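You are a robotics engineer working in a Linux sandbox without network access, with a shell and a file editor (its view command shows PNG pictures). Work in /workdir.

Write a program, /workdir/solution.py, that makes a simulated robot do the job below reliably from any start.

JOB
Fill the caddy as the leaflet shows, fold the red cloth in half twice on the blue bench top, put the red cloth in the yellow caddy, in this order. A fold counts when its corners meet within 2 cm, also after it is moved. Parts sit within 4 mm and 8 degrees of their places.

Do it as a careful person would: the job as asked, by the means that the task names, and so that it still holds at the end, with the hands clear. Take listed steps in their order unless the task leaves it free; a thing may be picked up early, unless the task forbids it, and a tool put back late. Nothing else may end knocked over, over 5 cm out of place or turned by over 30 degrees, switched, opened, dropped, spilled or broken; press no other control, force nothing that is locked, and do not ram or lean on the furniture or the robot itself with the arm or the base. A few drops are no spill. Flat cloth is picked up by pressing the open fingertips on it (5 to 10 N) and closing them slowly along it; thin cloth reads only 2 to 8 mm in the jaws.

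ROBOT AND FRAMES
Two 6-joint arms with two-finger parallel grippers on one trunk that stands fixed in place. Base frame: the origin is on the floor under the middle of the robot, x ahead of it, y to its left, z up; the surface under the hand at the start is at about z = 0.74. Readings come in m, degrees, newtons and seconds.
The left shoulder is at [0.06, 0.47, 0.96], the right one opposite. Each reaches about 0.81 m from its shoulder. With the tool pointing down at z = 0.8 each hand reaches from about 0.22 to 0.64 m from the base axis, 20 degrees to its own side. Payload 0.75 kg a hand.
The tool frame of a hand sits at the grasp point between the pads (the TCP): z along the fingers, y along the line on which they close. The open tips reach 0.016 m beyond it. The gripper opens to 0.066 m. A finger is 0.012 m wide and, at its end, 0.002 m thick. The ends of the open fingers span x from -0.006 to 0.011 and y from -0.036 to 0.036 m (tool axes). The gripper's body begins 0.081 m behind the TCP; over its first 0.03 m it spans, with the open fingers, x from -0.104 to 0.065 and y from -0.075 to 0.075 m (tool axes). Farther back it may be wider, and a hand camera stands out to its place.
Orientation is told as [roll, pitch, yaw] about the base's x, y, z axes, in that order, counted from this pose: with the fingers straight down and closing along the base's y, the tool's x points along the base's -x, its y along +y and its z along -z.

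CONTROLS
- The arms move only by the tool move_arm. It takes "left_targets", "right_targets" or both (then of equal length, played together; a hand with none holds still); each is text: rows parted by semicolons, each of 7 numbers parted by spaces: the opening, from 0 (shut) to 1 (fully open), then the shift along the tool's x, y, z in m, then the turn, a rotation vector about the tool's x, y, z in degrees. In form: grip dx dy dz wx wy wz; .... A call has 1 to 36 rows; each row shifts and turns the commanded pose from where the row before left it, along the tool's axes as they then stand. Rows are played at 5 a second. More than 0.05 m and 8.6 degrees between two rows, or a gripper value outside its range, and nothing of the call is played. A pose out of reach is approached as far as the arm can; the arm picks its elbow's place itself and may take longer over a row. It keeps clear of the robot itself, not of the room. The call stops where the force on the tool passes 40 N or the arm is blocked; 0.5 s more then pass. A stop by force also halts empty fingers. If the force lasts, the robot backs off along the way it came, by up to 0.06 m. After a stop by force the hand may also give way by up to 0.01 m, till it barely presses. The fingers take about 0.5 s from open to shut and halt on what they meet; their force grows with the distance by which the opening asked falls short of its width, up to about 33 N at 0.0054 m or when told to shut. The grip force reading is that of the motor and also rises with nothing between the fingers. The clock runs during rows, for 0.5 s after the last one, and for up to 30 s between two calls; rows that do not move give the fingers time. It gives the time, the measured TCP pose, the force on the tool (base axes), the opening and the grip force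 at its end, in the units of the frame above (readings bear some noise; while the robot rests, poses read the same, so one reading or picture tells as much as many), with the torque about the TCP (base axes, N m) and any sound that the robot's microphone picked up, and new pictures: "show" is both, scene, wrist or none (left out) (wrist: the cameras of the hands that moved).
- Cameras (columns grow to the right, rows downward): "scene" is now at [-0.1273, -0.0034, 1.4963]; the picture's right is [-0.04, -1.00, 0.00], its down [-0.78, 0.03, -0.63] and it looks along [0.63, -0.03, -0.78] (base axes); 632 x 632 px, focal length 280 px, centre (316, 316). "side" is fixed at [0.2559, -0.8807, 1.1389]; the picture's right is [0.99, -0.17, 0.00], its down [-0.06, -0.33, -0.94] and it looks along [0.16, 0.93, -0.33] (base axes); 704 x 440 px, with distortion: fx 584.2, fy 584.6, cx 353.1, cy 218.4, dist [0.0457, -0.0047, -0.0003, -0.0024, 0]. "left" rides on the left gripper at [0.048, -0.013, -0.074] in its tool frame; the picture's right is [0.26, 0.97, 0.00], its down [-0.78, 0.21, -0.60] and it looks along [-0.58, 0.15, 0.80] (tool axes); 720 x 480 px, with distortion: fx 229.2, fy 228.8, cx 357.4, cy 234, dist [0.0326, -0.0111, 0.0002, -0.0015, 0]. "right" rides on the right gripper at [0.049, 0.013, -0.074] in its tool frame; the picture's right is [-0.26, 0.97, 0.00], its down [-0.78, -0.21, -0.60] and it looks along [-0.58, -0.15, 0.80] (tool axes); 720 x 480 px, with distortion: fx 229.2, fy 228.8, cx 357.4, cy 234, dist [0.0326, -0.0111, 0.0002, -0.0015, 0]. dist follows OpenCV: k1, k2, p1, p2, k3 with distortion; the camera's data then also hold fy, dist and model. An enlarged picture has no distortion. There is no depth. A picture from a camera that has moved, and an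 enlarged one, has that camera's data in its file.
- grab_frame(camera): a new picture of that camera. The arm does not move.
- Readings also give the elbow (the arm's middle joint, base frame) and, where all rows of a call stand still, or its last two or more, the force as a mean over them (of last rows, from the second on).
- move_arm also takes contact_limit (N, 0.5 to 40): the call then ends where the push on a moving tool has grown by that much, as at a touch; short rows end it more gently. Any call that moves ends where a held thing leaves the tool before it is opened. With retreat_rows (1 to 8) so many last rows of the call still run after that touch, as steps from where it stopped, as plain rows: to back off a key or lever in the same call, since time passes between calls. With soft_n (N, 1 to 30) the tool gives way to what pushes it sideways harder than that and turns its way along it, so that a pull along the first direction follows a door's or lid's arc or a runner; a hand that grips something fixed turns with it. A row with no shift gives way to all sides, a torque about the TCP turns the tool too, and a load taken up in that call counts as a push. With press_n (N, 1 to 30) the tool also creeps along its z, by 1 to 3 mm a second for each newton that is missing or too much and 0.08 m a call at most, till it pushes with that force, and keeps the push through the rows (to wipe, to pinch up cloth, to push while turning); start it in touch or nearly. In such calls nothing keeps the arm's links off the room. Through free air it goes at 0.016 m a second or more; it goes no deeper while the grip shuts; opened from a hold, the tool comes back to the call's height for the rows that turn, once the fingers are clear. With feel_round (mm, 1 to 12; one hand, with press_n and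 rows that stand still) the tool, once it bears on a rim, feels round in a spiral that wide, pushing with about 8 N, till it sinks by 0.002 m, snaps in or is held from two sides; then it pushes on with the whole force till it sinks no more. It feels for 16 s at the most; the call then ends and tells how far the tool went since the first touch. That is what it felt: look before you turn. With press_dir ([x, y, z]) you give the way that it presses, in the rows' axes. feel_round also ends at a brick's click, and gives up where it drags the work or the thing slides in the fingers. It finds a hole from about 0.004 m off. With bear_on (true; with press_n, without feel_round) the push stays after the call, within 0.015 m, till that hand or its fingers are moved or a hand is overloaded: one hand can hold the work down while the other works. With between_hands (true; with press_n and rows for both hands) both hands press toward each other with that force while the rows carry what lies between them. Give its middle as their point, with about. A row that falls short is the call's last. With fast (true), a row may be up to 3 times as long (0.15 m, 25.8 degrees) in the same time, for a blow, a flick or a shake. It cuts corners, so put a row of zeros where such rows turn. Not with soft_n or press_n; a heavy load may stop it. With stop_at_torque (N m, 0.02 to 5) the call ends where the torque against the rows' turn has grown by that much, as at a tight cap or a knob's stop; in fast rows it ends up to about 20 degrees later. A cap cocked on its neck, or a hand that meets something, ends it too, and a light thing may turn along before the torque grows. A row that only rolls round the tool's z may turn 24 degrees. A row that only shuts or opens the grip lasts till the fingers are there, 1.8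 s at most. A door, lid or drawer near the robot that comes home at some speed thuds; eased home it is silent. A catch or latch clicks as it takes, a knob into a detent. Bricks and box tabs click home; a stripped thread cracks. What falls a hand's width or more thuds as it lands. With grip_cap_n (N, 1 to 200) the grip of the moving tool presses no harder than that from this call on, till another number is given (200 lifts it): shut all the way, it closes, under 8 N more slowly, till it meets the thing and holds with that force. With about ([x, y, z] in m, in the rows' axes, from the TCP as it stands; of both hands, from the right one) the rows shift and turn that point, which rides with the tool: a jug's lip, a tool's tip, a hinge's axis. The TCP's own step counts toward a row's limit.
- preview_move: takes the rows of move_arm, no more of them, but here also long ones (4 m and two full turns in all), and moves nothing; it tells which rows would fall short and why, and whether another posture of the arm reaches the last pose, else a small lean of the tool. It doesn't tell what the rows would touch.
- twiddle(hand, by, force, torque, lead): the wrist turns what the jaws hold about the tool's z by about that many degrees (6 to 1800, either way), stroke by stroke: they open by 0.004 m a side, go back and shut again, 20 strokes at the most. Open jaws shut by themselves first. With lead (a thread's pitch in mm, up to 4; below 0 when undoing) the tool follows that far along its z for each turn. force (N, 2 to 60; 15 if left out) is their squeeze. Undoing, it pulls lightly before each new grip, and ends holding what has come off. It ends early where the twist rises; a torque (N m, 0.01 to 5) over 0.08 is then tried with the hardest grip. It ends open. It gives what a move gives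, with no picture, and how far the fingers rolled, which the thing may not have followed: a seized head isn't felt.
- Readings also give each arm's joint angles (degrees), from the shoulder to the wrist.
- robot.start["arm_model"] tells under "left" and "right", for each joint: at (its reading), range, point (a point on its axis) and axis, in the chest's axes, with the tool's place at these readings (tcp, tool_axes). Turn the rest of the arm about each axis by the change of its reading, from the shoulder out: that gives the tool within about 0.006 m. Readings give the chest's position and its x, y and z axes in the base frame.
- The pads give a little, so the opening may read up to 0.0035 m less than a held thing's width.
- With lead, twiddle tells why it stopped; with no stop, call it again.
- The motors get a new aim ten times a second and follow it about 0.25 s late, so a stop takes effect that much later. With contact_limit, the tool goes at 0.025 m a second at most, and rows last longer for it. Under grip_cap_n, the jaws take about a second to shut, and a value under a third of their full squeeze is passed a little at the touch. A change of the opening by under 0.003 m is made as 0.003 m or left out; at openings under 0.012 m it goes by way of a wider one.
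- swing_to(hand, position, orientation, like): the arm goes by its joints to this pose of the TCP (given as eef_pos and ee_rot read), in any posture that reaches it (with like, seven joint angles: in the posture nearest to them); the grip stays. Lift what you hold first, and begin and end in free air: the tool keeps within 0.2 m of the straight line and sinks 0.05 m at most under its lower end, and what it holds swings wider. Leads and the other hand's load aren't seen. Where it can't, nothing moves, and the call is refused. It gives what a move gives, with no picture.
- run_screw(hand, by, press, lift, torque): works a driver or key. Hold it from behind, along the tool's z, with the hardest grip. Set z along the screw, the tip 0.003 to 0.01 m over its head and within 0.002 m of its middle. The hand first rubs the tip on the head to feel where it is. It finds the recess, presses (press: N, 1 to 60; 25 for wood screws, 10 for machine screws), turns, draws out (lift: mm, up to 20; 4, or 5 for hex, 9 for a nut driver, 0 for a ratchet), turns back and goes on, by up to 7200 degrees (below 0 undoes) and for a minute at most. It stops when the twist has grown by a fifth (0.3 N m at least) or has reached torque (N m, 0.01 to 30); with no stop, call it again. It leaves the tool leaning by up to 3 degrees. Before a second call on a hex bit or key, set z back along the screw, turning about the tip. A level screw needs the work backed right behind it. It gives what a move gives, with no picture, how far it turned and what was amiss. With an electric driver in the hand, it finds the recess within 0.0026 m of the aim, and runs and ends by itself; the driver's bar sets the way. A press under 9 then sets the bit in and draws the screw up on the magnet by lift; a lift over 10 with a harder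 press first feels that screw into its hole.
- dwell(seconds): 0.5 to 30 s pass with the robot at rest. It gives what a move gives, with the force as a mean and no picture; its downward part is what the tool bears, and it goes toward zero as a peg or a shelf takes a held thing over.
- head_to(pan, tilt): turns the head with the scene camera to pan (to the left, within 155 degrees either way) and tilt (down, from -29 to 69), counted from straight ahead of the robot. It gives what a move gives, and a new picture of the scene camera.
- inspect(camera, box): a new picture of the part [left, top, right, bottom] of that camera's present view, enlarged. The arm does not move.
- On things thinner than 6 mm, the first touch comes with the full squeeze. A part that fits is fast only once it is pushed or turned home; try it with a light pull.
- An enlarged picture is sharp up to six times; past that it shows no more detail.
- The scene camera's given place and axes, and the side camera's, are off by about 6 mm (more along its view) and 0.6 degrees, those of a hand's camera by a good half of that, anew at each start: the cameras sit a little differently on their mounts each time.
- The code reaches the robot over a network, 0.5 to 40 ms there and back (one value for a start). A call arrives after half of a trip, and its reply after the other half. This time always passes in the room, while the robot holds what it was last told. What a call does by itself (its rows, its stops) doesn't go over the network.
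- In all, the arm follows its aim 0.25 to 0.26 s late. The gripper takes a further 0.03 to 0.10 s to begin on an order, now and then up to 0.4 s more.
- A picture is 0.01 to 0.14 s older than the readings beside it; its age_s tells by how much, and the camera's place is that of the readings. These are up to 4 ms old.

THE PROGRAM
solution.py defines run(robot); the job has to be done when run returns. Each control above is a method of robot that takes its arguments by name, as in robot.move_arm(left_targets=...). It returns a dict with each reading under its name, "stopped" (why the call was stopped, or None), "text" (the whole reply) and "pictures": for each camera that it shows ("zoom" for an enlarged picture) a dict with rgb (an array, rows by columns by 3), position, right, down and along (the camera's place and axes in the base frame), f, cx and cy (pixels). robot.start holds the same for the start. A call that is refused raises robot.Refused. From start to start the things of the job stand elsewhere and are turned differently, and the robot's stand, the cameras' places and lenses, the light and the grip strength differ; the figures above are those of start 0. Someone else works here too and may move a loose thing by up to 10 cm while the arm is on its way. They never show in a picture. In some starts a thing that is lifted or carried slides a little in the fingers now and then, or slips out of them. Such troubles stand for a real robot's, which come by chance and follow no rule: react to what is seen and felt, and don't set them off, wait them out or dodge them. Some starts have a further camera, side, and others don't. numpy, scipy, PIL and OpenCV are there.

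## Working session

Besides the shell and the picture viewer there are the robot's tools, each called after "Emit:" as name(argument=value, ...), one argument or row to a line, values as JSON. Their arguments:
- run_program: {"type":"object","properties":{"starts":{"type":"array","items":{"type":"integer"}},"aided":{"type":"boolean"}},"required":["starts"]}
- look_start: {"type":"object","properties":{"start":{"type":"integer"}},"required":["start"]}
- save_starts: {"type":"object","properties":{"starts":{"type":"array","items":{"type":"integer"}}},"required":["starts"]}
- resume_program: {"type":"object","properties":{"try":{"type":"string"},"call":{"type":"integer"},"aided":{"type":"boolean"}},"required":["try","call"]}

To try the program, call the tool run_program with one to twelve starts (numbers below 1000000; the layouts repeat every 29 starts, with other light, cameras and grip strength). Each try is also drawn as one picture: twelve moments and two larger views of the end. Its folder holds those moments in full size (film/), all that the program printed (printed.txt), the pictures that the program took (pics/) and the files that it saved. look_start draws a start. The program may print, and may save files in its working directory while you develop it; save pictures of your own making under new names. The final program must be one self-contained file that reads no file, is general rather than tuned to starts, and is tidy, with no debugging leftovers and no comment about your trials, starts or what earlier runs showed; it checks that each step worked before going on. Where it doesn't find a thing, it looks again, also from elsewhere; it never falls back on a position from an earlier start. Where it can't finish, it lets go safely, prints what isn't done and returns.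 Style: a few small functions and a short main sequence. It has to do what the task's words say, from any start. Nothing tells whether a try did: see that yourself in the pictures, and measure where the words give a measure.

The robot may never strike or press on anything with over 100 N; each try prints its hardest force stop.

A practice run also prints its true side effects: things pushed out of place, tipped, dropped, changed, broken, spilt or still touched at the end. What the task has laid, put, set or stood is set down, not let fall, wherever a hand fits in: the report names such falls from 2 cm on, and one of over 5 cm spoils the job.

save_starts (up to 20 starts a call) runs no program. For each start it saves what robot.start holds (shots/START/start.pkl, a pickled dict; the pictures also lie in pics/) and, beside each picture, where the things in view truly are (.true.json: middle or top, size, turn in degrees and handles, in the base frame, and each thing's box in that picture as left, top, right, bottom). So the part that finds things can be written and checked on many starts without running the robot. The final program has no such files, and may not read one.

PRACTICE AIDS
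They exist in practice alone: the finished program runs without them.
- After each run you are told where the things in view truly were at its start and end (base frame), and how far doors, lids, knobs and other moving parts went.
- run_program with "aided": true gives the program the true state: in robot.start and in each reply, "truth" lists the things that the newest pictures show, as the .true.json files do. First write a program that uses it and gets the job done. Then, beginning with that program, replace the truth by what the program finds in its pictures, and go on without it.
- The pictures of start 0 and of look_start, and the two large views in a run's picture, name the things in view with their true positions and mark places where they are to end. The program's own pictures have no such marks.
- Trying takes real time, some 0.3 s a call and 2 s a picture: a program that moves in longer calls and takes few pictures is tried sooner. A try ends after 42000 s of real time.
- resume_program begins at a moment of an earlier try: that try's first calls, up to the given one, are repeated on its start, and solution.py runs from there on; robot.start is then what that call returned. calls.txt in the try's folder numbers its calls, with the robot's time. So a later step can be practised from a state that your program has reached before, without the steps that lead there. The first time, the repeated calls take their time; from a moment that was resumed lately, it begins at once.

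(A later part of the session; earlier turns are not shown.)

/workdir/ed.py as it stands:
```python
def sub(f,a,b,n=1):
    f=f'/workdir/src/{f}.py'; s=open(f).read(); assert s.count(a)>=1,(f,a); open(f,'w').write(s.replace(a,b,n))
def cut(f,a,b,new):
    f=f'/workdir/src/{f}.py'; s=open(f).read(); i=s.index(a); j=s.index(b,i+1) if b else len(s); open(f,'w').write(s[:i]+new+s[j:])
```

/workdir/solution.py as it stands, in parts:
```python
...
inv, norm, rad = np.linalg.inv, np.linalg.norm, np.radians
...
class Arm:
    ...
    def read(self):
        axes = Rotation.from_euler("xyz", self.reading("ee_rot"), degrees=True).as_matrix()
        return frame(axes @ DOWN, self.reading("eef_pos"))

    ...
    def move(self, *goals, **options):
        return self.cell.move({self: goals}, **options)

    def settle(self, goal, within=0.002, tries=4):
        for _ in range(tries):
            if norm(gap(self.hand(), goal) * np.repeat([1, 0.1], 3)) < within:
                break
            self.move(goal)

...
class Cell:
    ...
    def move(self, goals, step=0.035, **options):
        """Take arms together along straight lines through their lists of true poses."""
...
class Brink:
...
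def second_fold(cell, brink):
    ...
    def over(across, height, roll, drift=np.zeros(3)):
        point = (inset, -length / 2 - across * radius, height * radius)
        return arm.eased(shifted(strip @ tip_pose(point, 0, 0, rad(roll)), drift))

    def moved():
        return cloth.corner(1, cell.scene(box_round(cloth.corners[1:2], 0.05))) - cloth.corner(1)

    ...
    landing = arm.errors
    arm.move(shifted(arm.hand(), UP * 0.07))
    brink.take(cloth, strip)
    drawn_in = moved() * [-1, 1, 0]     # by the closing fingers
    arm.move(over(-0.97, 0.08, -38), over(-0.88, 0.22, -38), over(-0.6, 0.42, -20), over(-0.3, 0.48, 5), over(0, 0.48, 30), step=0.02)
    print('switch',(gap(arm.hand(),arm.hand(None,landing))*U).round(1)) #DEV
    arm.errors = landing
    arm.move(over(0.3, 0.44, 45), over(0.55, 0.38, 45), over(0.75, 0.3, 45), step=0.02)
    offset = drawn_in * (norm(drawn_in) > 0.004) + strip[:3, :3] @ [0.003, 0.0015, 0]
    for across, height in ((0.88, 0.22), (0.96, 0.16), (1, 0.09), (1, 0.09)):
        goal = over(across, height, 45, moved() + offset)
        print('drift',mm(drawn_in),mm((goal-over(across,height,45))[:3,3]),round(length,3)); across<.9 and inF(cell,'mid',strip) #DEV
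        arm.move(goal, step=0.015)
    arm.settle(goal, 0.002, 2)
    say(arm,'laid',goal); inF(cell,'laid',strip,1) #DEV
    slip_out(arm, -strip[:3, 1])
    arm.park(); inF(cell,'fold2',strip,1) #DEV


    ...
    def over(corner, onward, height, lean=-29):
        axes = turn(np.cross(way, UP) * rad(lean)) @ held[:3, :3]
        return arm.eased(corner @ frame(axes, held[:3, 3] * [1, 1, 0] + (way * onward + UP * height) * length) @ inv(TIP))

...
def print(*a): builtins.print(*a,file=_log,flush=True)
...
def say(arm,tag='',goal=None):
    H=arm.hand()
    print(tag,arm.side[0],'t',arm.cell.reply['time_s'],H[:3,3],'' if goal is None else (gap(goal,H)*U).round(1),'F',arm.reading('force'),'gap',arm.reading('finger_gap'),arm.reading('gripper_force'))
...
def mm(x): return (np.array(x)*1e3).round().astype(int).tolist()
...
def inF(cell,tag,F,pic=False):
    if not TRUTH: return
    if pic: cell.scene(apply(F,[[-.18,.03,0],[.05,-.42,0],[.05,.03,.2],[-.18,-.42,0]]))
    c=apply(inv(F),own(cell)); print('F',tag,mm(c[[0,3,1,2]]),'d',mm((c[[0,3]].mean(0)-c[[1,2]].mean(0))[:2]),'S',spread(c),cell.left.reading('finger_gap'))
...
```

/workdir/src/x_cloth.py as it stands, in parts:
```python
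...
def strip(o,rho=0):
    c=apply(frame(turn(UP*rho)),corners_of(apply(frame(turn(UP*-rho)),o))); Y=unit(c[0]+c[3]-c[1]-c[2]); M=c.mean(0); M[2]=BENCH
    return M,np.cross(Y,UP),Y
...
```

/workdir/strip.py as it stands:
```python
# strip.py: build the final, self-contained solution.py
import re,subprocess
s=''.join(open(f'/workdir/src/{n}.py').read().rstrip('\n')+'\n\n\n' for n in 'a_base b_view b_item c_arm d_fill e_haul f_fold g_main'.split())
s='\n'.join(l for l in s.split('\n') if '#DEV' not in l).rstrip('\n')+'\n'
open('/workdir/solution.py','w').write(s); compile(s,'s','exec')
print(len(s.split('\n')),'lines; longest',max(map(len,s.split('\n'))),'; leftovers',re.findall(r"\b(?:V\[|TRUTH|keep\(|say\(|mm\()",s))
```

```bash
cd /workdir && cat src/d_fill.py src/e_haul.py
```

```text
# ---------------------------------------------------------------- filling the caddy

CARRY = 0.135                       # how far a part is lifted to pass over the others


def corners_round(part, pose, margin):
    reach = part.radius + margin
    return apply(pose, list(itertools.product((-reach, reach), (-reach, reach), (-0.01, part.height + 0.005))))


def seat(caddy, part):
    """A part's pose in its hole."""
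    return caddy @ frame(origin=(*HOLES[part.name][:2], FLOOR))


def grasp(part, foot, yaw, tilt):
    return tool_pose(foot + UP * part.grip, yaw, tilt)


def work_area(cell):
    y = cell.caddy[1, 3]
    return np.array(list(itertools.product((0.2, 0.7), (y - 0.36, y + 0.5), (BENCH, BENCH + 0.12))))


def overview(cell):
    """A scene picture of the work area; if the caddy has been moved, it is found anew."""
    cell.clear()
    if abs(cell.reply["head pan, tilt"][0]) > 5:
        cell.turn_head(0)
    view, corners = cell.scene(work_area(cell)), caddy_corners(cell.caddy)
    eye, _, met = fit_caddy(view, cell.caddy, (0.003, 0.005))
    keep('over',view,cell.right,PARTS[0],T=dict(TRUTH),G=getattr(cell,'G',None)) #DEV
    print('over',met.sum(),np.abs(view.pixel(corners, eye) - view.pixel(corners)).max().round(1)) #DEV
    if met.sum() < 80 or np.abs(view.pixel(corners, eye) - view.pixel(corners)).max() > 3:
        survey(cell)
        view = cell.scene(work_area(cell))
    return view


def lookouts(cell, view):
    """Pictures to search in, each with its camera: the scene's, then the hands' from above."""
    yield view, cell.scene
    for arm, y in ((cell.right, cell.caddy[1, 3]), (cell.left, cell.caddy[1, 3] + 0.35)):
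        point = np.array([0.3, np.clip(y, arm.shoulder[1] - 0.4, arm.shoulder[1] + 0.4), 1.1])
        arm.swing(tool_pose(point, 0, rad(15)))
        yield arm.look(work_area(cell)), arm.look
        arm.park()


def seated(cell, part):
    """Whether a part's cap shows where it belongs, to one of the cameras."""
    goal = seat(cell.caddy, part)
    for _, camera in lookouts(cell, None):
        view = camera(corners_round(part, goal, 0.03))
        cover = coverage(view, colours(view) == part.cap, goal[None, :3, 3],
                         np.linspace(part.cap_foot + 0.003, part.height, 5), np.linspace(-0.6, 0.6, 5) * part.cap_radius)
        print('seated',part.name,cover,err(cell,part,goal)) #DEV
        if cover[0] > 0.3:
            return True
    return False


def locate(cell, view, part):
    """The pose of a standing part. In its stand a pen may lean; it is then taken as upright under its top."""
    for view, camera in lookouts(cell, view):
        for guess in find_part(view, part):
            close = camera(corners_round(part, guess, 0.03))
            for lean in (0.003, 0.06):
                pose, share = fit_part(close, part, guess, (0.012, 0.012, 0.003, lean, lean))
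                keep('cand',close,cell.right,part,fit=pose,G=getattr(cell,'G',None)) #DEV
                print('cand',part.name,lean,round(share,2),pose[:3,3],pose[:2,2]) #DEV
                if share > 0.47:
                    return frame(origin=apply(pose, UP * part.height) - UP * part.height)
    raise Trouble(f"the {part.name} isn't seen standing anywhere")


def awkwardness(arm, part, foot, yaw, tilt):
    """How awkward it is to hold a standing part in this way; inf if the arm can't."""
    pose = grasp(part, foot, yaw, tilt)
    swerve, stretch = np.arccos(np.cos(yaw - arm.bearing(foot))), arm.stretch(shifted(pose, UP * 0.04))
    bend = arm.bend(pose @ frame(origin=(0, 0, -0.055)))
    if swerve > rad(160) - 2 * tilt * (tilt > rad(20)) or not 0.2 + 0.25 * np.sin(tilt) < stretch <= STRETCH or bend < 0.12:
        return np.inf
    to_eye = unit(((pose @ arm.mount)[:3, 3] - foot)[:2])
    ways = [(seat(arm.cell.caddy, other)[:3, 3] - foot)[:2] for other in PARTS[:PARTS.index(part)]]
    hidden = any(norm(way) < 0.055 and unit(way) @ to_eye > 0.7 for way in ways)
    strain = 10 * max(0, stretch - 0.555) + 2 * max(0, 0.35 - bend)
    return tilt + swerve * (0.05 + tilt) + strain + hidden


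def plan(arm, part, start, goal, tilts):
    """The least awkward way to move a part between two points: (awkwardness, tilt, yaw to take, yaw to set down)."""
    yaws, ways = rad(np.arange(0, 360, 10)), []
    for tilt in rad(tilts):
        costs = np.array([[awkwardness(arm, part, foot, yaw, tilt) for yaw in yaws] for foot in (start, goal)])
        ways.append((costs.min(1).sum(), tilt, *yaws[costs.argmin(1)]))
    return min(ways)


def free_spots(cell, view):
    """Points of the bench and of the caddy's bay with nothing near them."""
    tones = colours(view)
    bench = np.array(list(itertools.product(np.arange(0.28, 0.56, 0.02), np.arange(-0.7, 0.3, 0.02), [BENCH])))
    bay = apply(cell.caddy, list(itertools.product((-0.09, -0.06, -0.03), (-0.08, -0.04, 0, 0.04, 0.08), [FLOOR])))
    round_them = [along(angle) * reach for angle in rad(np.arange(0, 360, 20)) for reach in (0.01, 0.022, 0.034)]
    return np.concatenate([spots[sample(np.float32(tones == colour), view.pixel(spots[:, None] + round_them)).min(1) > 0.5]
                           for spots, colour in ((bench, "bench"), (bay, "yellow"))])


def choose_move(cell, spots, part, foot):
    """Arm, goal and way: into the hole if that can be done, else to a better place on the bench."""
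    goal = seat(cell.caddy, part)
    for arm in (cell.right, cell.left):
        way = plan(arm, part, foot, goal[:3, 3], range(0, 31, 5))
        if way[0] < np.inf and (arm is cell.right or arm.stretch(grasp(part, goal[:3, 3], way[3], way[1])) < 0.56):
            return arm, goal, way
    top = UP * (part.grip + 0.04)
    arm = min(cell.arms, key=lambda arm: arm.least_tilt(foot + top) + (arm is cell.left) * 0.1)

    def by_way_of(spot):
        """The lean that the move to a spot needs, and how awkward it is to set down there and to take up again."""
        tilt, again = max(arm.least_tilt(at + top) for at in (foot, spot)), cell.right.least_tilt(spot + top)
        if tilt + again == np.inf:
            return np.inf, tilt
        return (min(awkwardness(arm, part, spot, arm.bearing(spot) + swerve, tilt) for swerve in (-0.5, 0, 0.5))
                + 2 * awkwardness(cell.right, part, spot, cell.right.bearing(spot), again)
                + 0.2 * norm(spot - foot) + 5 * max(0, 0.33 - spot[0])), tilt

    costs, tilts = np.reshape([by_way_of(spot) for spot in spots], (-1, 2)).T
    for i in np.argsort(costs)[:np.isfinite(costs).sum()]:
        way = plan(arm, part, foot, spots[i], np.degrees(tilts[i]) + np.arange(0, 7, 2))
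        if way[0] < np.inf:
            return arm, frame(origin=spots[i]), way
    raise Trouble(f"no arm can move the {part.name}")


def take(arm, part, pose, yaw, tilt):
    """Grip a standing part by its cap and lift it."""
    hover = grasp(part, pose[:3, 3], yaw, tilt) @ frame(origin=(0, 0, -0.055))
    arm.swing(arm.raised(hover, 0.06))
    arm.grip = 2 * part.cap_radius / 0.066 + 0.33
    arm.move(hover)
    view = arm.look(corners_round(part, pose, 0.025))
    seen, share = fit_near(view, part, pose)
    keep('take',view,arm,part,fit=seen,guess=pose) #DEV
    print('take',part.name,arm.side,round(share,2),(gap(pose,seen)*U).round(1)) #DEV
    if share < 0.45:
        raise Trouble(f"the {part.name} is no longer there")
    foot = apply(seen, UP * part.grip) - UP * part.grip
    goal = grasp(part, foot, yaw, tilt) @ frame(origin=(-0.0015, 0, 0))
    arm.move(goal @ frame(origin=(0, 0, -0.012)), step=0.02)
    arm.settle(goal, 0.0025, 3)
    arm.jaws(*np.arange(arm.grip - 0.07, (2 * part.cap_radius - 0.002) / 0.066, -0.055), 0, 0, grip_cap_n=25)
    say(arm,'shut',goal) #DEV
    if not 2 * part.cap_radius - 0.005 < arm.reading("finger_gap") < 2 * part.radius + 0.004:
        raise Trouble(f"the fingers missed the {part.name}")
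    hand = arm.hand()
    arm.held = inv(hand) @ frame(origin=foot)
    arm.move(shifted(hand, UP * 0.034), arm.raised(hand, CARRY), step=0.015)


def sight_held(arm, part, sightings, points=()):
    """Measure how the part lies in the fingers, in a picture that also holds the points.
    Reflections and edges behind it can mislead, so the sighting nearest to the others counts."""
    hand = arm.hand()
    view = arm.look([*corners_round(part, hand @ arm.held, 0.02), *points])
    pose, share = fit_part(view, part, hand @ arm.held, (0.004, 0.004, 0.004, 0.03, 0.03))
    slid, more = fit_part(view, part, hand @ arm.held, (0.008, 0.008, 0.02, 0.25, 0.25))
    print('held',TRUTH.get(N[part.name],{}).get('tilt'),round(share,2),round(more,2),(twist(inv(hand@arm.held)@pose)*U).round(1),(twist(inv(hand@arm.held)@slid)*U).round(1),'foot',(apply(inv(hand),pose[:3,3])*1e3).round(1),'cap',(apply(inv(hand)@pose,UP*part.grip)*1e3).round(1)) #DEV
    keep('held',view,arm,part,fit=pose,guess=hand@arm.held) #DEV
    if max(share, more) < 0.45:
        raise Trouble(f"the {part.name} isn't seen in the fingers")
    if more > share + 0.12:
        sightings.clear()
        pose = slid
    sightings.insert(0, inv(hand) @ pose)
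    arm.held = min(sightings, key=lambda held: sum(norm((held - other)[:3, 3]) for other in sightings))
    return view


def sight_hole(arm, part, goal, sightings):
    """Look at the held part over the caddy. Gives its seat as the arm would go to it, if enough of the caddy shows."""
    caddy = arm.cell.caddy
    view = sight_held(arm, part, sightings, corners_round(part, seat(caddy, part), 0.04)[::2] + UP * RIM)
    eye, _, met = fit_caddy(view, caddy)
    print('hole',met.sum(),(gap(view.pose,eye)*U).round(1),((seat(view.pose @ inv(eye) @ caddy, part)-goal)[:3,3]*1e3).round(1)) #DEV
    return seat(view.pose @ inv(eye) @ caddy, part) if met.sum() >= 20 else goal


def upright(arm, goal, yaw):
    """The tool's pose, at about that yaw, that stands the held part on the goal."""
    pose = goal @ inv(arm.held)
    return goal @ frame(turn(UP * (yaw + np.pi / 2 - heading(pose[:, 1])))) @ inv(arm.held)


def lower(arm, goal, mouth):
    """Lower the held part's foot to the goal, or till it meets something; it is brought dead on line
    at the height of the hole's mouth. Gives the height that is left."""
    lagging, foot = 0, (arm.hand() @ arm.held)[:3, 3]
    for _ in range(40):
        miss, height = goal[:3, 3] - foot, foot[2] - goal[2, 3]
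        if height < 0.001 or lagging > 0.0045:
            break
        inside = height < mouth - 0.005
        off_line = 0 < height - mouth < 0.005 and norm(miss[:2]) > 0.0006 and lagging < 0.002
        drop = min(height, 0.005) if inside else 0 if off_line else 0.002
        due = foot + arm.creep(arm.held[:3, 3], np.r_[miss[:2] * (0 if inside else 0.8), -drop])
        foot = (arm.hand() @ arm.held)[:3, 3]
        lagging = max(0, 0.9 * lagging + foot[2] - due[2])
        print('  low',((foot-goal[:3,3])*1e3).round(1),drop,round(lagging*1e3,1),arm.reading('force')) #DEV
    return foot[2] - goal[2, 3]


def let_go(arm, room):
    """Open by so much and withdraw."""
    arm.jaws(*np.minimum((np.r_[0.003, 0.007, room] + arm.reading("finger_gap")) / 0.066, 1))
    arm.held, hand = None, arm.hand()
    arm.move(arm.raised(hand, 0.035), arm.raised(hand, 0.09), step=0.015)


def feel_in(arm, goal):
    """Feel round for the hole with a part that bears on its rim. Gives the height that is left."""
    arm.cell.call("move_arm", **{f"{arm.side}_targets": "0 0 0 0 0 0 0; 0 0 0 0 0 0 0"},
                  press_n=5, feel_round=4, press_dir=(-arm.hand()[2, :3]).tolist())
    arm.aim, arm.stopped = arm.read(), True
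    return (arm.hand() @ arm.held - goal)[2, 3]


def insert(arm, part, yaw):
    """Put the held part into its hole."""
    goal, mouth = seat(arm.cell.caddy, part), RIM - FLOOR
    arm.carry(arm.raised(upright(arm, goal, yaw), CARRY))
    for attempt in range(4):
        sightings = [arm.held]
        for height in (0.055, 0.035 - 0.004 * attempt, 0.012):
            arm.move(arm.raised(upright(arm, goal, yaw), mouth + height), step=0.015)
            goal = sight_hole(arm, part, goal, sightings)
        left = lower(arm, goal, mouth)
        print('left',part.name,round(left*1e3,1)) #DEV
        if left > 0.012:
            left = feel_in(arm, goal)
            print('felt-in',part.name,round(left*1e3,1)) #DEV
        if left < 0.012:
            return let_go(arm, 0.011)
        arm.move(arm.raised(arm.hand(), 0.03), step=0.01)
    raise Trouble(f"the {part.name} doesn't go into its hole")


def stand(arm, part, goal, yaw):
    """Stand the held part on the bench."""
    arm.carry(arm.raised(upright(arm, goal, yaw), CARRY))
    sightings = [arm.held]
    for height in (0.06, 0.03):
        arm.move(arm.raised(upright(arm, goal, yaw), height), step=0.015)
        with contextlib.suppress(Trouble):
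            sight_held(arm, part, sightings)
    arm.move(shifted(upright(arm, goal, yaw), UP * 0.014), step=0.015)
    lower(arm, frame(origin=(*(arm.hand() @ arm.held)[:2, 3], goal[2, 3] - 0.02)), -1)
    if TRUTH: arm.cell.scene(corners_round(part,goal,.03)); print('stood',part.name,err(arm.cell,part,goal)) #DEV
    let_go(arm, 0.028)


def recover(arm, part, spots):
    """After a mishap: stand what the hand still holds on a free spot, and withdraw."""
    with contextlib.suppress(Trouble):
        if arm.held is not None and arm.reading("finger_gap") > 0.008:
            hand = arm.hand()
            arm.move(arm.raised(hand, 0.034), arm.raised(hand, 0.08), step=0.015)
            for spot in sorted(spots, key=lambda spot: norm(spot - hand[:3, 3])):
                if arm.reaches(shifted(upright(arm, frame(origin=spot), arm.bearing(spot)), UP * 0.04)):
                    return stand(arm, part, frame(origin=spot), arm.bearing(spot))
    if arm.held is not None and arm.reading("finger_gap") > 0.008:
        raise Trouble(f"the {part.name} can't be put down")
    let_go(arm, 0.015)


def stow(cell, part):
    """Bring a part into its hole, by way of the bench where no one grip reaches both places."""
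    view = overview(cell)
    for _ in range(7):
        spots, pose = free_spots(cell, view), locate(cell, view, part)
        print('loc',part.name,pose[:3,3],err(cell,part,pose)) #DEV
        arm, goal, (_, tilt, yaw, end_yaw) = choose_move(cell, spots, part, pose[:3, 3])
        print('plan',arm.side,goal[:3,3],np.degrees([tilt,yaw,end_yaw]).round()) #DEV
        direct = np.allclose(goal, seat(cell.caddy, part))
        try:
            take(arm, part, pose, yaw, tilt)
            insert(arm, part, end_yaw) if direct else stand(arm, part, goal, end_yaw)
        except Trouble as trouble:
            print(f"{trouble}; trying again")
            recover(arm, part, spots)
            direct = False
        view = overview(cell)
        if direct and seated(cell, part):
            return
        cell.clear()
    raise Trouble(f"the {part.name} isn't in its hole")


def fill(cell):
    for part in PARTS:
        stow(cell, part)


# ---------------------------------------------------------------- sliding the caddy

BERTHS = [on_bench(point) for point in ((0.385, -0.125), (0.37, -0.13), (0.35, -0.135))]   # the left hand reaches the bay there
PIVOT = frame(origin=(0.06, 0, 0))  # the filled caddy turns most readily about this point
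WALL_GRIPS = np.array([             # in the caddy's frame; none leans over the parts
    tip_pose((x, y, 0.013 + 0.008 * np.sin(tilt)), yaw, tilt)
    for xs, ys, yaws, tilts in [([-0.128], (-0.08, 0, 0.06), (90, -90), (0, 15, 30)),
                                ((-0.085, -0.04), (-0.122, 0.122), [0], (0, 15, 30)),
                                ([-0.04], (-0.122, 0.122), [180], [0]), ([-0.08], (-0.122, 0.122), [180], (0, 15))]
    for x, y, yaw, tilt in itertools.product(xs, ys, rad(yaws), rad(tilts))])


def find_clutter(cell):
    """Points of the bench that something other than the filled caddy covers."""
    view = overview(cell)
    covered = np.float32(colours(view) != "bench")
    own = [caddy_corners(cell.caddy, 0.008), *(corners_round(part, seat(cell.caddy, part), 0.005) for part in PARTS)]
    for points in own:
        cv2.fillConvexPoly(covered, cv2.convexHull(view.pixel(points).astype(np.int32)), 0)
    points = np.array(list(itertools.product(np.arange(0.18, 0.76, 0.01), np.arange(-0.8, 0.3, 0.01), [BENCH])))
    return points[sample(cv2.blur(covered, (5, 5)), view.pixel(points)[None])[0] > 0.6]


def swept(route, clutter):
    """How many points of the clutter the caddy meets in these poses."""
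    return (np.abs(apply_each(inv(route), clutter[None])[0, ..., :2]) < 0.145).all(-1).any(0).sum()


def routes(start, goal):
    """Ways for the caddy, as poses a short step apart: its pivot goes by a third place, and it turns on the way."""
    (first, last), yaw = ((pose @ PIVOT)[:2, 3] for pose in (start, goal)), heading(start[:, 0])
    spin = heading((inv(start) @ goal)[:, 0])
    places = [first, last, *itertools.product((0.42, 0.46, 0.5), (min(first[1], last[1]) - 0.04, (first[1] + last[1]) / 2))]
    spins = [spin] if abs(spin) < rad(140) else [spin, spin - 2 * np.pi * np.sign(spin)]
    for spin, via, share in itertools.product(spins, places, (0, 0.5, 1)):
        stops, steps = np.array([[*first, yaw], [*via, yaw + spin * share], [*last, yaw + spin]]), []
        for a, b in itertools.pairwise(stops):
            steps += list(np.linspace(a, b, int(np.ceil(norm((b - a) / [0.02, 0.02, rad(7)]))), endpoint=False))
        yield np.array([on_bench(step, step[2]) @ inv(PIVOT) for step in steps + [stops[-1]]])


def grip_costs(arm, route):
    """For each step of a route and each wall grip: how hard it wrings the fingers; inf where the arm can't follow."""
    hands = route[:, None] @ WALL_GRIPS
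    points, wrists = hands[..., :3, 3], hands[..., :3, 3] - WRIST * hands[..., :3, 2]
    stretch, outward = norm(wrists - arm.shoulder, axis=-1), unit((wrists - arm.shoulder)[..., :2])
    lean, spin = ((hands[..., :2, 2] * outward).sum(-1), np.cross(hands[..., :3, 1], UP)[..., :2])
    fine = ((0.22 + 0.5 * lean < stretch) & (stretch < 0.575) & ((spin * outward).sum(-1) > np.cos(rad(150)))
            & (np.minimum(points, (points + wrists) / 2)[..., 0] > 0.29))
    weights = apply_each(route, np.array([[[0.04, 0, 0]]]))[0, :, 0]
    shifts, turns = np.diff(weights, axis=0), np.diff(np.unwrap([heading(pose[:, 0]) for pose in route]))
    lengths = np.hypot(norm(shifts, axis=1), 0.1 * turns)[:, None]
    torques = 0.1 ** 2 * turns[:, None] + np.cross(weights[1:, None] - points[1:], shifts[:, None])[..., 2]
    return np.where(fine[1:] & fine[:-1], lengths * (1 + np.abs(lean[1:]) + (torques / lengths / 0.08) ** 4), np.inf)


def plan_haul(arm, route, clutter):
    """The cost of a route with its best grips, the first of these, and the part of the route that it serves."""
    totals, lasts = np.zeros(len(WALL_GRIPS)), np.zeros(len(WALL_GRIPS), int)
    for costs in grip_costs(arm, route)[::-1]:
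        change = totals > totals.min() + 0.5
        totals, lasts = costs + np.where(change, totals.min() + 0.5, totals), np.where(change, 1, lasts + 1)
    return totals.min() + 0.05 * swept(route, clutter), WALL_GRIPS[totals.argmin()], route[:lasts[totals.argmin()] + 1]


def haul(cell, goals, within):
    """Slide the caddy by its wall to the clearest of some poses, till its corners are about that near their places."""
    arm, clutter = cell.right, find_clutter(cell)
    goal = min(goals, key=lambda goal: swept(goal[None], clutter))
    print('goal',goal[:2,3],[swept(g[None],clutter) for g in goals]) #DEV
    for slack in np.linspace(0, 0.014, 8):
        if norm(gap(cell.caddy, goal) * np.repeat([1, 0.11], 3)) < within + slack:
            return
        cost, grip, route = min((plan_haul(arm, route, clutter) for route in routes(cell.caddy, goal)), key=lambda plan: plan[0])
        print('haul',round(cost,2),len(route),grip[:3,3],np.degrees([heading(grip[:,1])-np.pi/2,np.arccos(-grip[2,2])]).round(),route[-1][:2,3],round(np.degrees(heading(route[-1][:,0])))) #DEV
        if cost == np.inf:
            break
        try:
            slide_by_wall(arm, route @ grip)
        except Trouble as trouble:
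            print(f"{trouble}; trying again")
        arm.jaws(0.2, 0.3)
        arm.move(arm.raised(arm.hand(), 0.04), arm.raised(arm.hand(), 0.15), step=0.02)
        survey(cell)
        caddy_truth(cell,route[-1]) #DEV
    raise Trouble("the caddy doesn't slide to its place")


def slide_by_wall(arm, hands):
    """Pinch the caddy's wall with the first of these poses and go slowly through the others, bearing some weight.
    The caddy lags in its turn, which wrings the fingers apart; the hand makes up for that at the end."""
    arm.swing(arm.raised(hands[0], 0.16))
    arm.jaws(0.3)
    arm.sight(fit_caddy, 40, 0.025)
    arm.move(arm.raised(hands[0], 0.04))
    arm.settle(arm.raised(hands[0], 0.025), 0.003)
    arm.move(hands[0], step=0.008)
    arm.jaws(0.22, 0.16, 0.1, 0, 0, grip_cap_n=200)
    say(arm,'wall',hands[0]) #DEV
    wall = arm.reading("finger_gap")
    if not 0.002 < wall < 0.009:
        raise Trouble("the fingers missed the caddy's wall")
    arm.move(*(shifted(blend(a, b, share), UP * 0.004) for a, b in itertools.pairwise(hands) for share in (1 / 3, 2 / 3, 1)))
    say(arm,'hauled',hands[-1]) #DEV
    lag = np.sign(gap(arm.hand(), hands[-1])[5]) * min((arm.reading("finger_gap") - wall) / 0.014, rad(15))
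    if abs(lag) > rad(3):
        arm.move(*(arm.eased(leaned(shifted(hands[-1], UP * 0.004), UP * lag * share)) for share in np.linspace(0.2, 1, 5)))
        say(arm,f'led {np.degrees(lag):.0f}',hands[-1]) #DEV
```

```bash
cd /workdir && export PYTHONPATH=/workdir && cp -r src src_121 && python3 - <<'E'
from ed import *
sub('f_fold','''    offset = drawn_in * (norm(drawn_in) > 0.004) + strip[:3, :3] @ [0.003, 0.0015, 0]
    for across, height in ((0.88, 0.22), (0.96, 0.16), (1, 0.09), (1, 0.09)):
        goal = over(across, height, 45, moved() + offset)
        print('drift',mm(drawn_in),mm((goal-over(across,height,45))[:3,3]),round(length,3)); across<.9 and inF(cell,'mid',strip) #DEV
        arm.move(goal, step=0.015)
    arm.settle(goal, 0.002, 2)
    say(arm,'laid',goal); inF(cell,'laid',strip,1) #DEV
''','''    drift, offset = moved(), drawn_in * (norm(drawn_in) > 0.004) + strip[:3, :3] @ [0.003, 0.0025, 0]
    for across, height in ((0.88, 0.22), (0.96, 0.16), (1, 0.09), (1, 0.09)):
        print('drift',mm(drawn_in),mm(drift+offset),round(length,3)); across<.9 and inF(cell,'mid',strip) #DEV
        arm.move(over(across, height, 45, drift + offset), step=0.015)
        drift += strip[:3, 1] * (strip[:3, 1] @ (moved() - drift))     # the lower half may be pulled along
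    arm.settle(over(1, 0.09, 45, drift + offset), 0.002, 2)
    print('drift',mm(drawn_in),mm(drift+offset),round(length,3)); say(arm,'laid',over(1, 0.09, 45, drift + offset)); inF(cell,'laid',strip,1) #DEV
''')
E
python3 strip.py; python3 -m pyflakes solution.py 2>&1 | head; python3 -m pycodestyle --max-line-length=135 solution.py 2>&1 | head
```

```text
1720 lines; longest 136 ; leftovers []
python3.13: No module named pyflakes
python3.13: No module named pycodestyle
```

```bash
cd /workdir && python3 - <<'E'
import ast,builtins,symtable
s=open('solution.py').read()
t=symtable.symtable(s,'s','exec')
G={x.get_name() for x in t.get_symbols() if x.is_assigned() or x.is_imported() or x.is_namespace()}
used=set()
def walk(tb):
    for x in tb.get_symbols():
        if x.is_global() and x.is_referenced():
            used.add(x.get_name())
            if x.get_name() not in G and not hasattr(builtins,x.get_name()): print('undefined',tb.get_name(),x.get_name())
        if tb.get_type()=='function' and x.is_local() and not x.is_referenced() and not x.get_name().startswith(('_','.')):
            fr=any(x.get_name() in [y.get_name() for y in c.get_symbols()] for c in tb.get_children())
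            if not fr: print('unused local',tb.get_name(),x.get_name())
    for c in tb.get_children(): walk(c)
walk(t)
print('unused globals',G-used)
import re
tree=ast.parse(s)
for n in ast.walk(tree):
    if isinstance(n,ast.ClassDef):
        for f in n.body:
            if isinstance(f,ast.FunctionDef) and len(re.findall(r'\.'+f.name+r'\b',s))==0: print('unused method',n.name,f.name)
attrs=set(re.findall(r'self\.(\w+)',s))
for a in attrs:
    if len(re.findall(r'\.'+a+r'\b',s))<2: print('attr once',a)
E
cat sm.py; cat st.py
```

```text
unused local caddy_edges height
unused local find_caddy shifts
unused local __init__ angle
unused local colours tones
unused local part_edges facing
unused local part_edges side
unused local part_edges z
unused local part_edges angle
unused local press newtons
unused local short_rows aim
unused local short_rows pose
unused local short_rows opening
unused local play done
unused local move a
unused local move b
unused local plan arm
unused local plan part
unused local plan foot
unused local free_spots tones
unused local free_spots round_them
unused local choose_move by_way_of
unused local align cloth
unused local align point
unused local clench slack
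unused local slip_out across
unused local pinched_evenly depth
unused local pinched_evenly view
unused local go stops
unused globals {'run'}
unused method View __init__
unused method Cloth __init__
unused method Arm __init__
unused method Cell __init__
unused method Brink __init__
attr once feel
attr once view
# sm.py run: one summary per try
import sys,glob,re
for d in sorted(glob.glob(f'runs/{sys.argv[1]}_*'),key=lambda d:int(d.split('start')[1])):
    L=open(d+'/log.txt').read().split('\n'); k=int(d.split('start')[1]); o=[]; last=None; hauls=0
    for l in L:
        if l.startswith('C '): last=l
        S=lambda: re.search(r' S (\d+)',last)[1]
        if l.startswith('stood'): o.append('~'+l.split()[1][:2]+l.split()[-1][:-1])
        elif l.startswith('felt-in'): o.append('%'+l.split()[1][:2]+('+' if float(l.split()[2])<12 else '-'))
        elif l.startswith('SAVE fill'): o.append('FILL@%d'%float(l.split()[2]))
        elif l.startswith('Q '): o.append('Q'+'/'.join(re.findall(r'=(-?\d+)',l)))
        elif l.startswith('SAVE fold1'): o.append('f1:'+'/'.join(re.search(r'pairs (\d+) (\d+)',last).groups()))
        elif l.startswith('F fold2'): o.append('d'+re.search(r' d (\[.*?\])',l)[1].replace(' ',''))
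        elif l.startswith('SAVE fold '): o.append('f2:'+S())
        elif l.startswith('haul '): o.append('h')
        elif l.startswith('brink') and 'f2' in ''.join(o): o.append('turn:'+S())
        elif l.startswith(('C hang','C laid','C in')): o.append(l.split()[1]+':'+S())
        elif l.startswith('C bay'): o.append('bay:'+S()+re.search(r"'inF', (\[.*?\])",l.split("'inF', ")[0]+"'inF', "+'[0]')[1][:0])
        elif l.startswith('STOP') and 'sank' not in l: o.append('{'+l[5:45]+'}')
        elif 'trying again' in l: o.append('<'+l.split(';')[0][4:50]+'>')
        elif l.startswith(('Stopped','The job')): o.append(l.split('. Not')[0][:70])
    print(k,'L%d'%(k%29),re.sub(r'( h\b)+',lambda m:' %dh'%(len(m[0])//2),' '.join(o)))
import glob,re,sys,numpy as np
# corners relative to FR, in the packet's frame (u: toward the open end, v: toward the open long side), through the stages
for d in sorted(sum((glob.glob(f'runs/{p}_start*') for p in sys.argv[1:]),[]),key=lambda d:(d[:8],int(d.split('start')[1]))):
    L=open(d+'/log.txt').read().split('\n'); out=[]; last=None; yaw=0; prev=None
    def show(tag,l,ang):
        m=re.search(r'(\[.*?\]) rel (\[\[.*?\]\]) S (\d+)',l); c=np.r_[[[0,0,0]],eval(m[2])].astype(float); c-=c[2]
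        u=np.array([np.cos(ang),np.sin(ang),0]); v=np.array([-u[1],u[0],0])
        return f"{tag}{m[3]}:"+' '.join(f"{c[i]@u:.0f},{c[i]@v:.0f}" for i in (1,0,3))
    ang=0
    for i,l in enumerate(L):
        if l.startswith('C '): last=l
        if l.startswith('  seen'): ang=np.radians(float(l.split()[-1]))
        if l.startswith('caddy '): yaw=np.radians(float(re.search(r'\] (\S+) off',l)[1]))
        if l.startswith('SAVE fold '): out.append(show('f',last,ang-np.pi/2))
        if l.startswith('brink') and out: out.append(show('| t',last,ang+np.pi/2))
        if l.startswith('C in'): out.append(show('| i',last,yaw+np.pi/2))
        if l.startswith('C bay') and 'SAVE put_away' in ''.join(L[:i]): out.append(show('| e',last,yaw+np.pi/2))
    print(d[5:].replace('_start',':'),*out)
```

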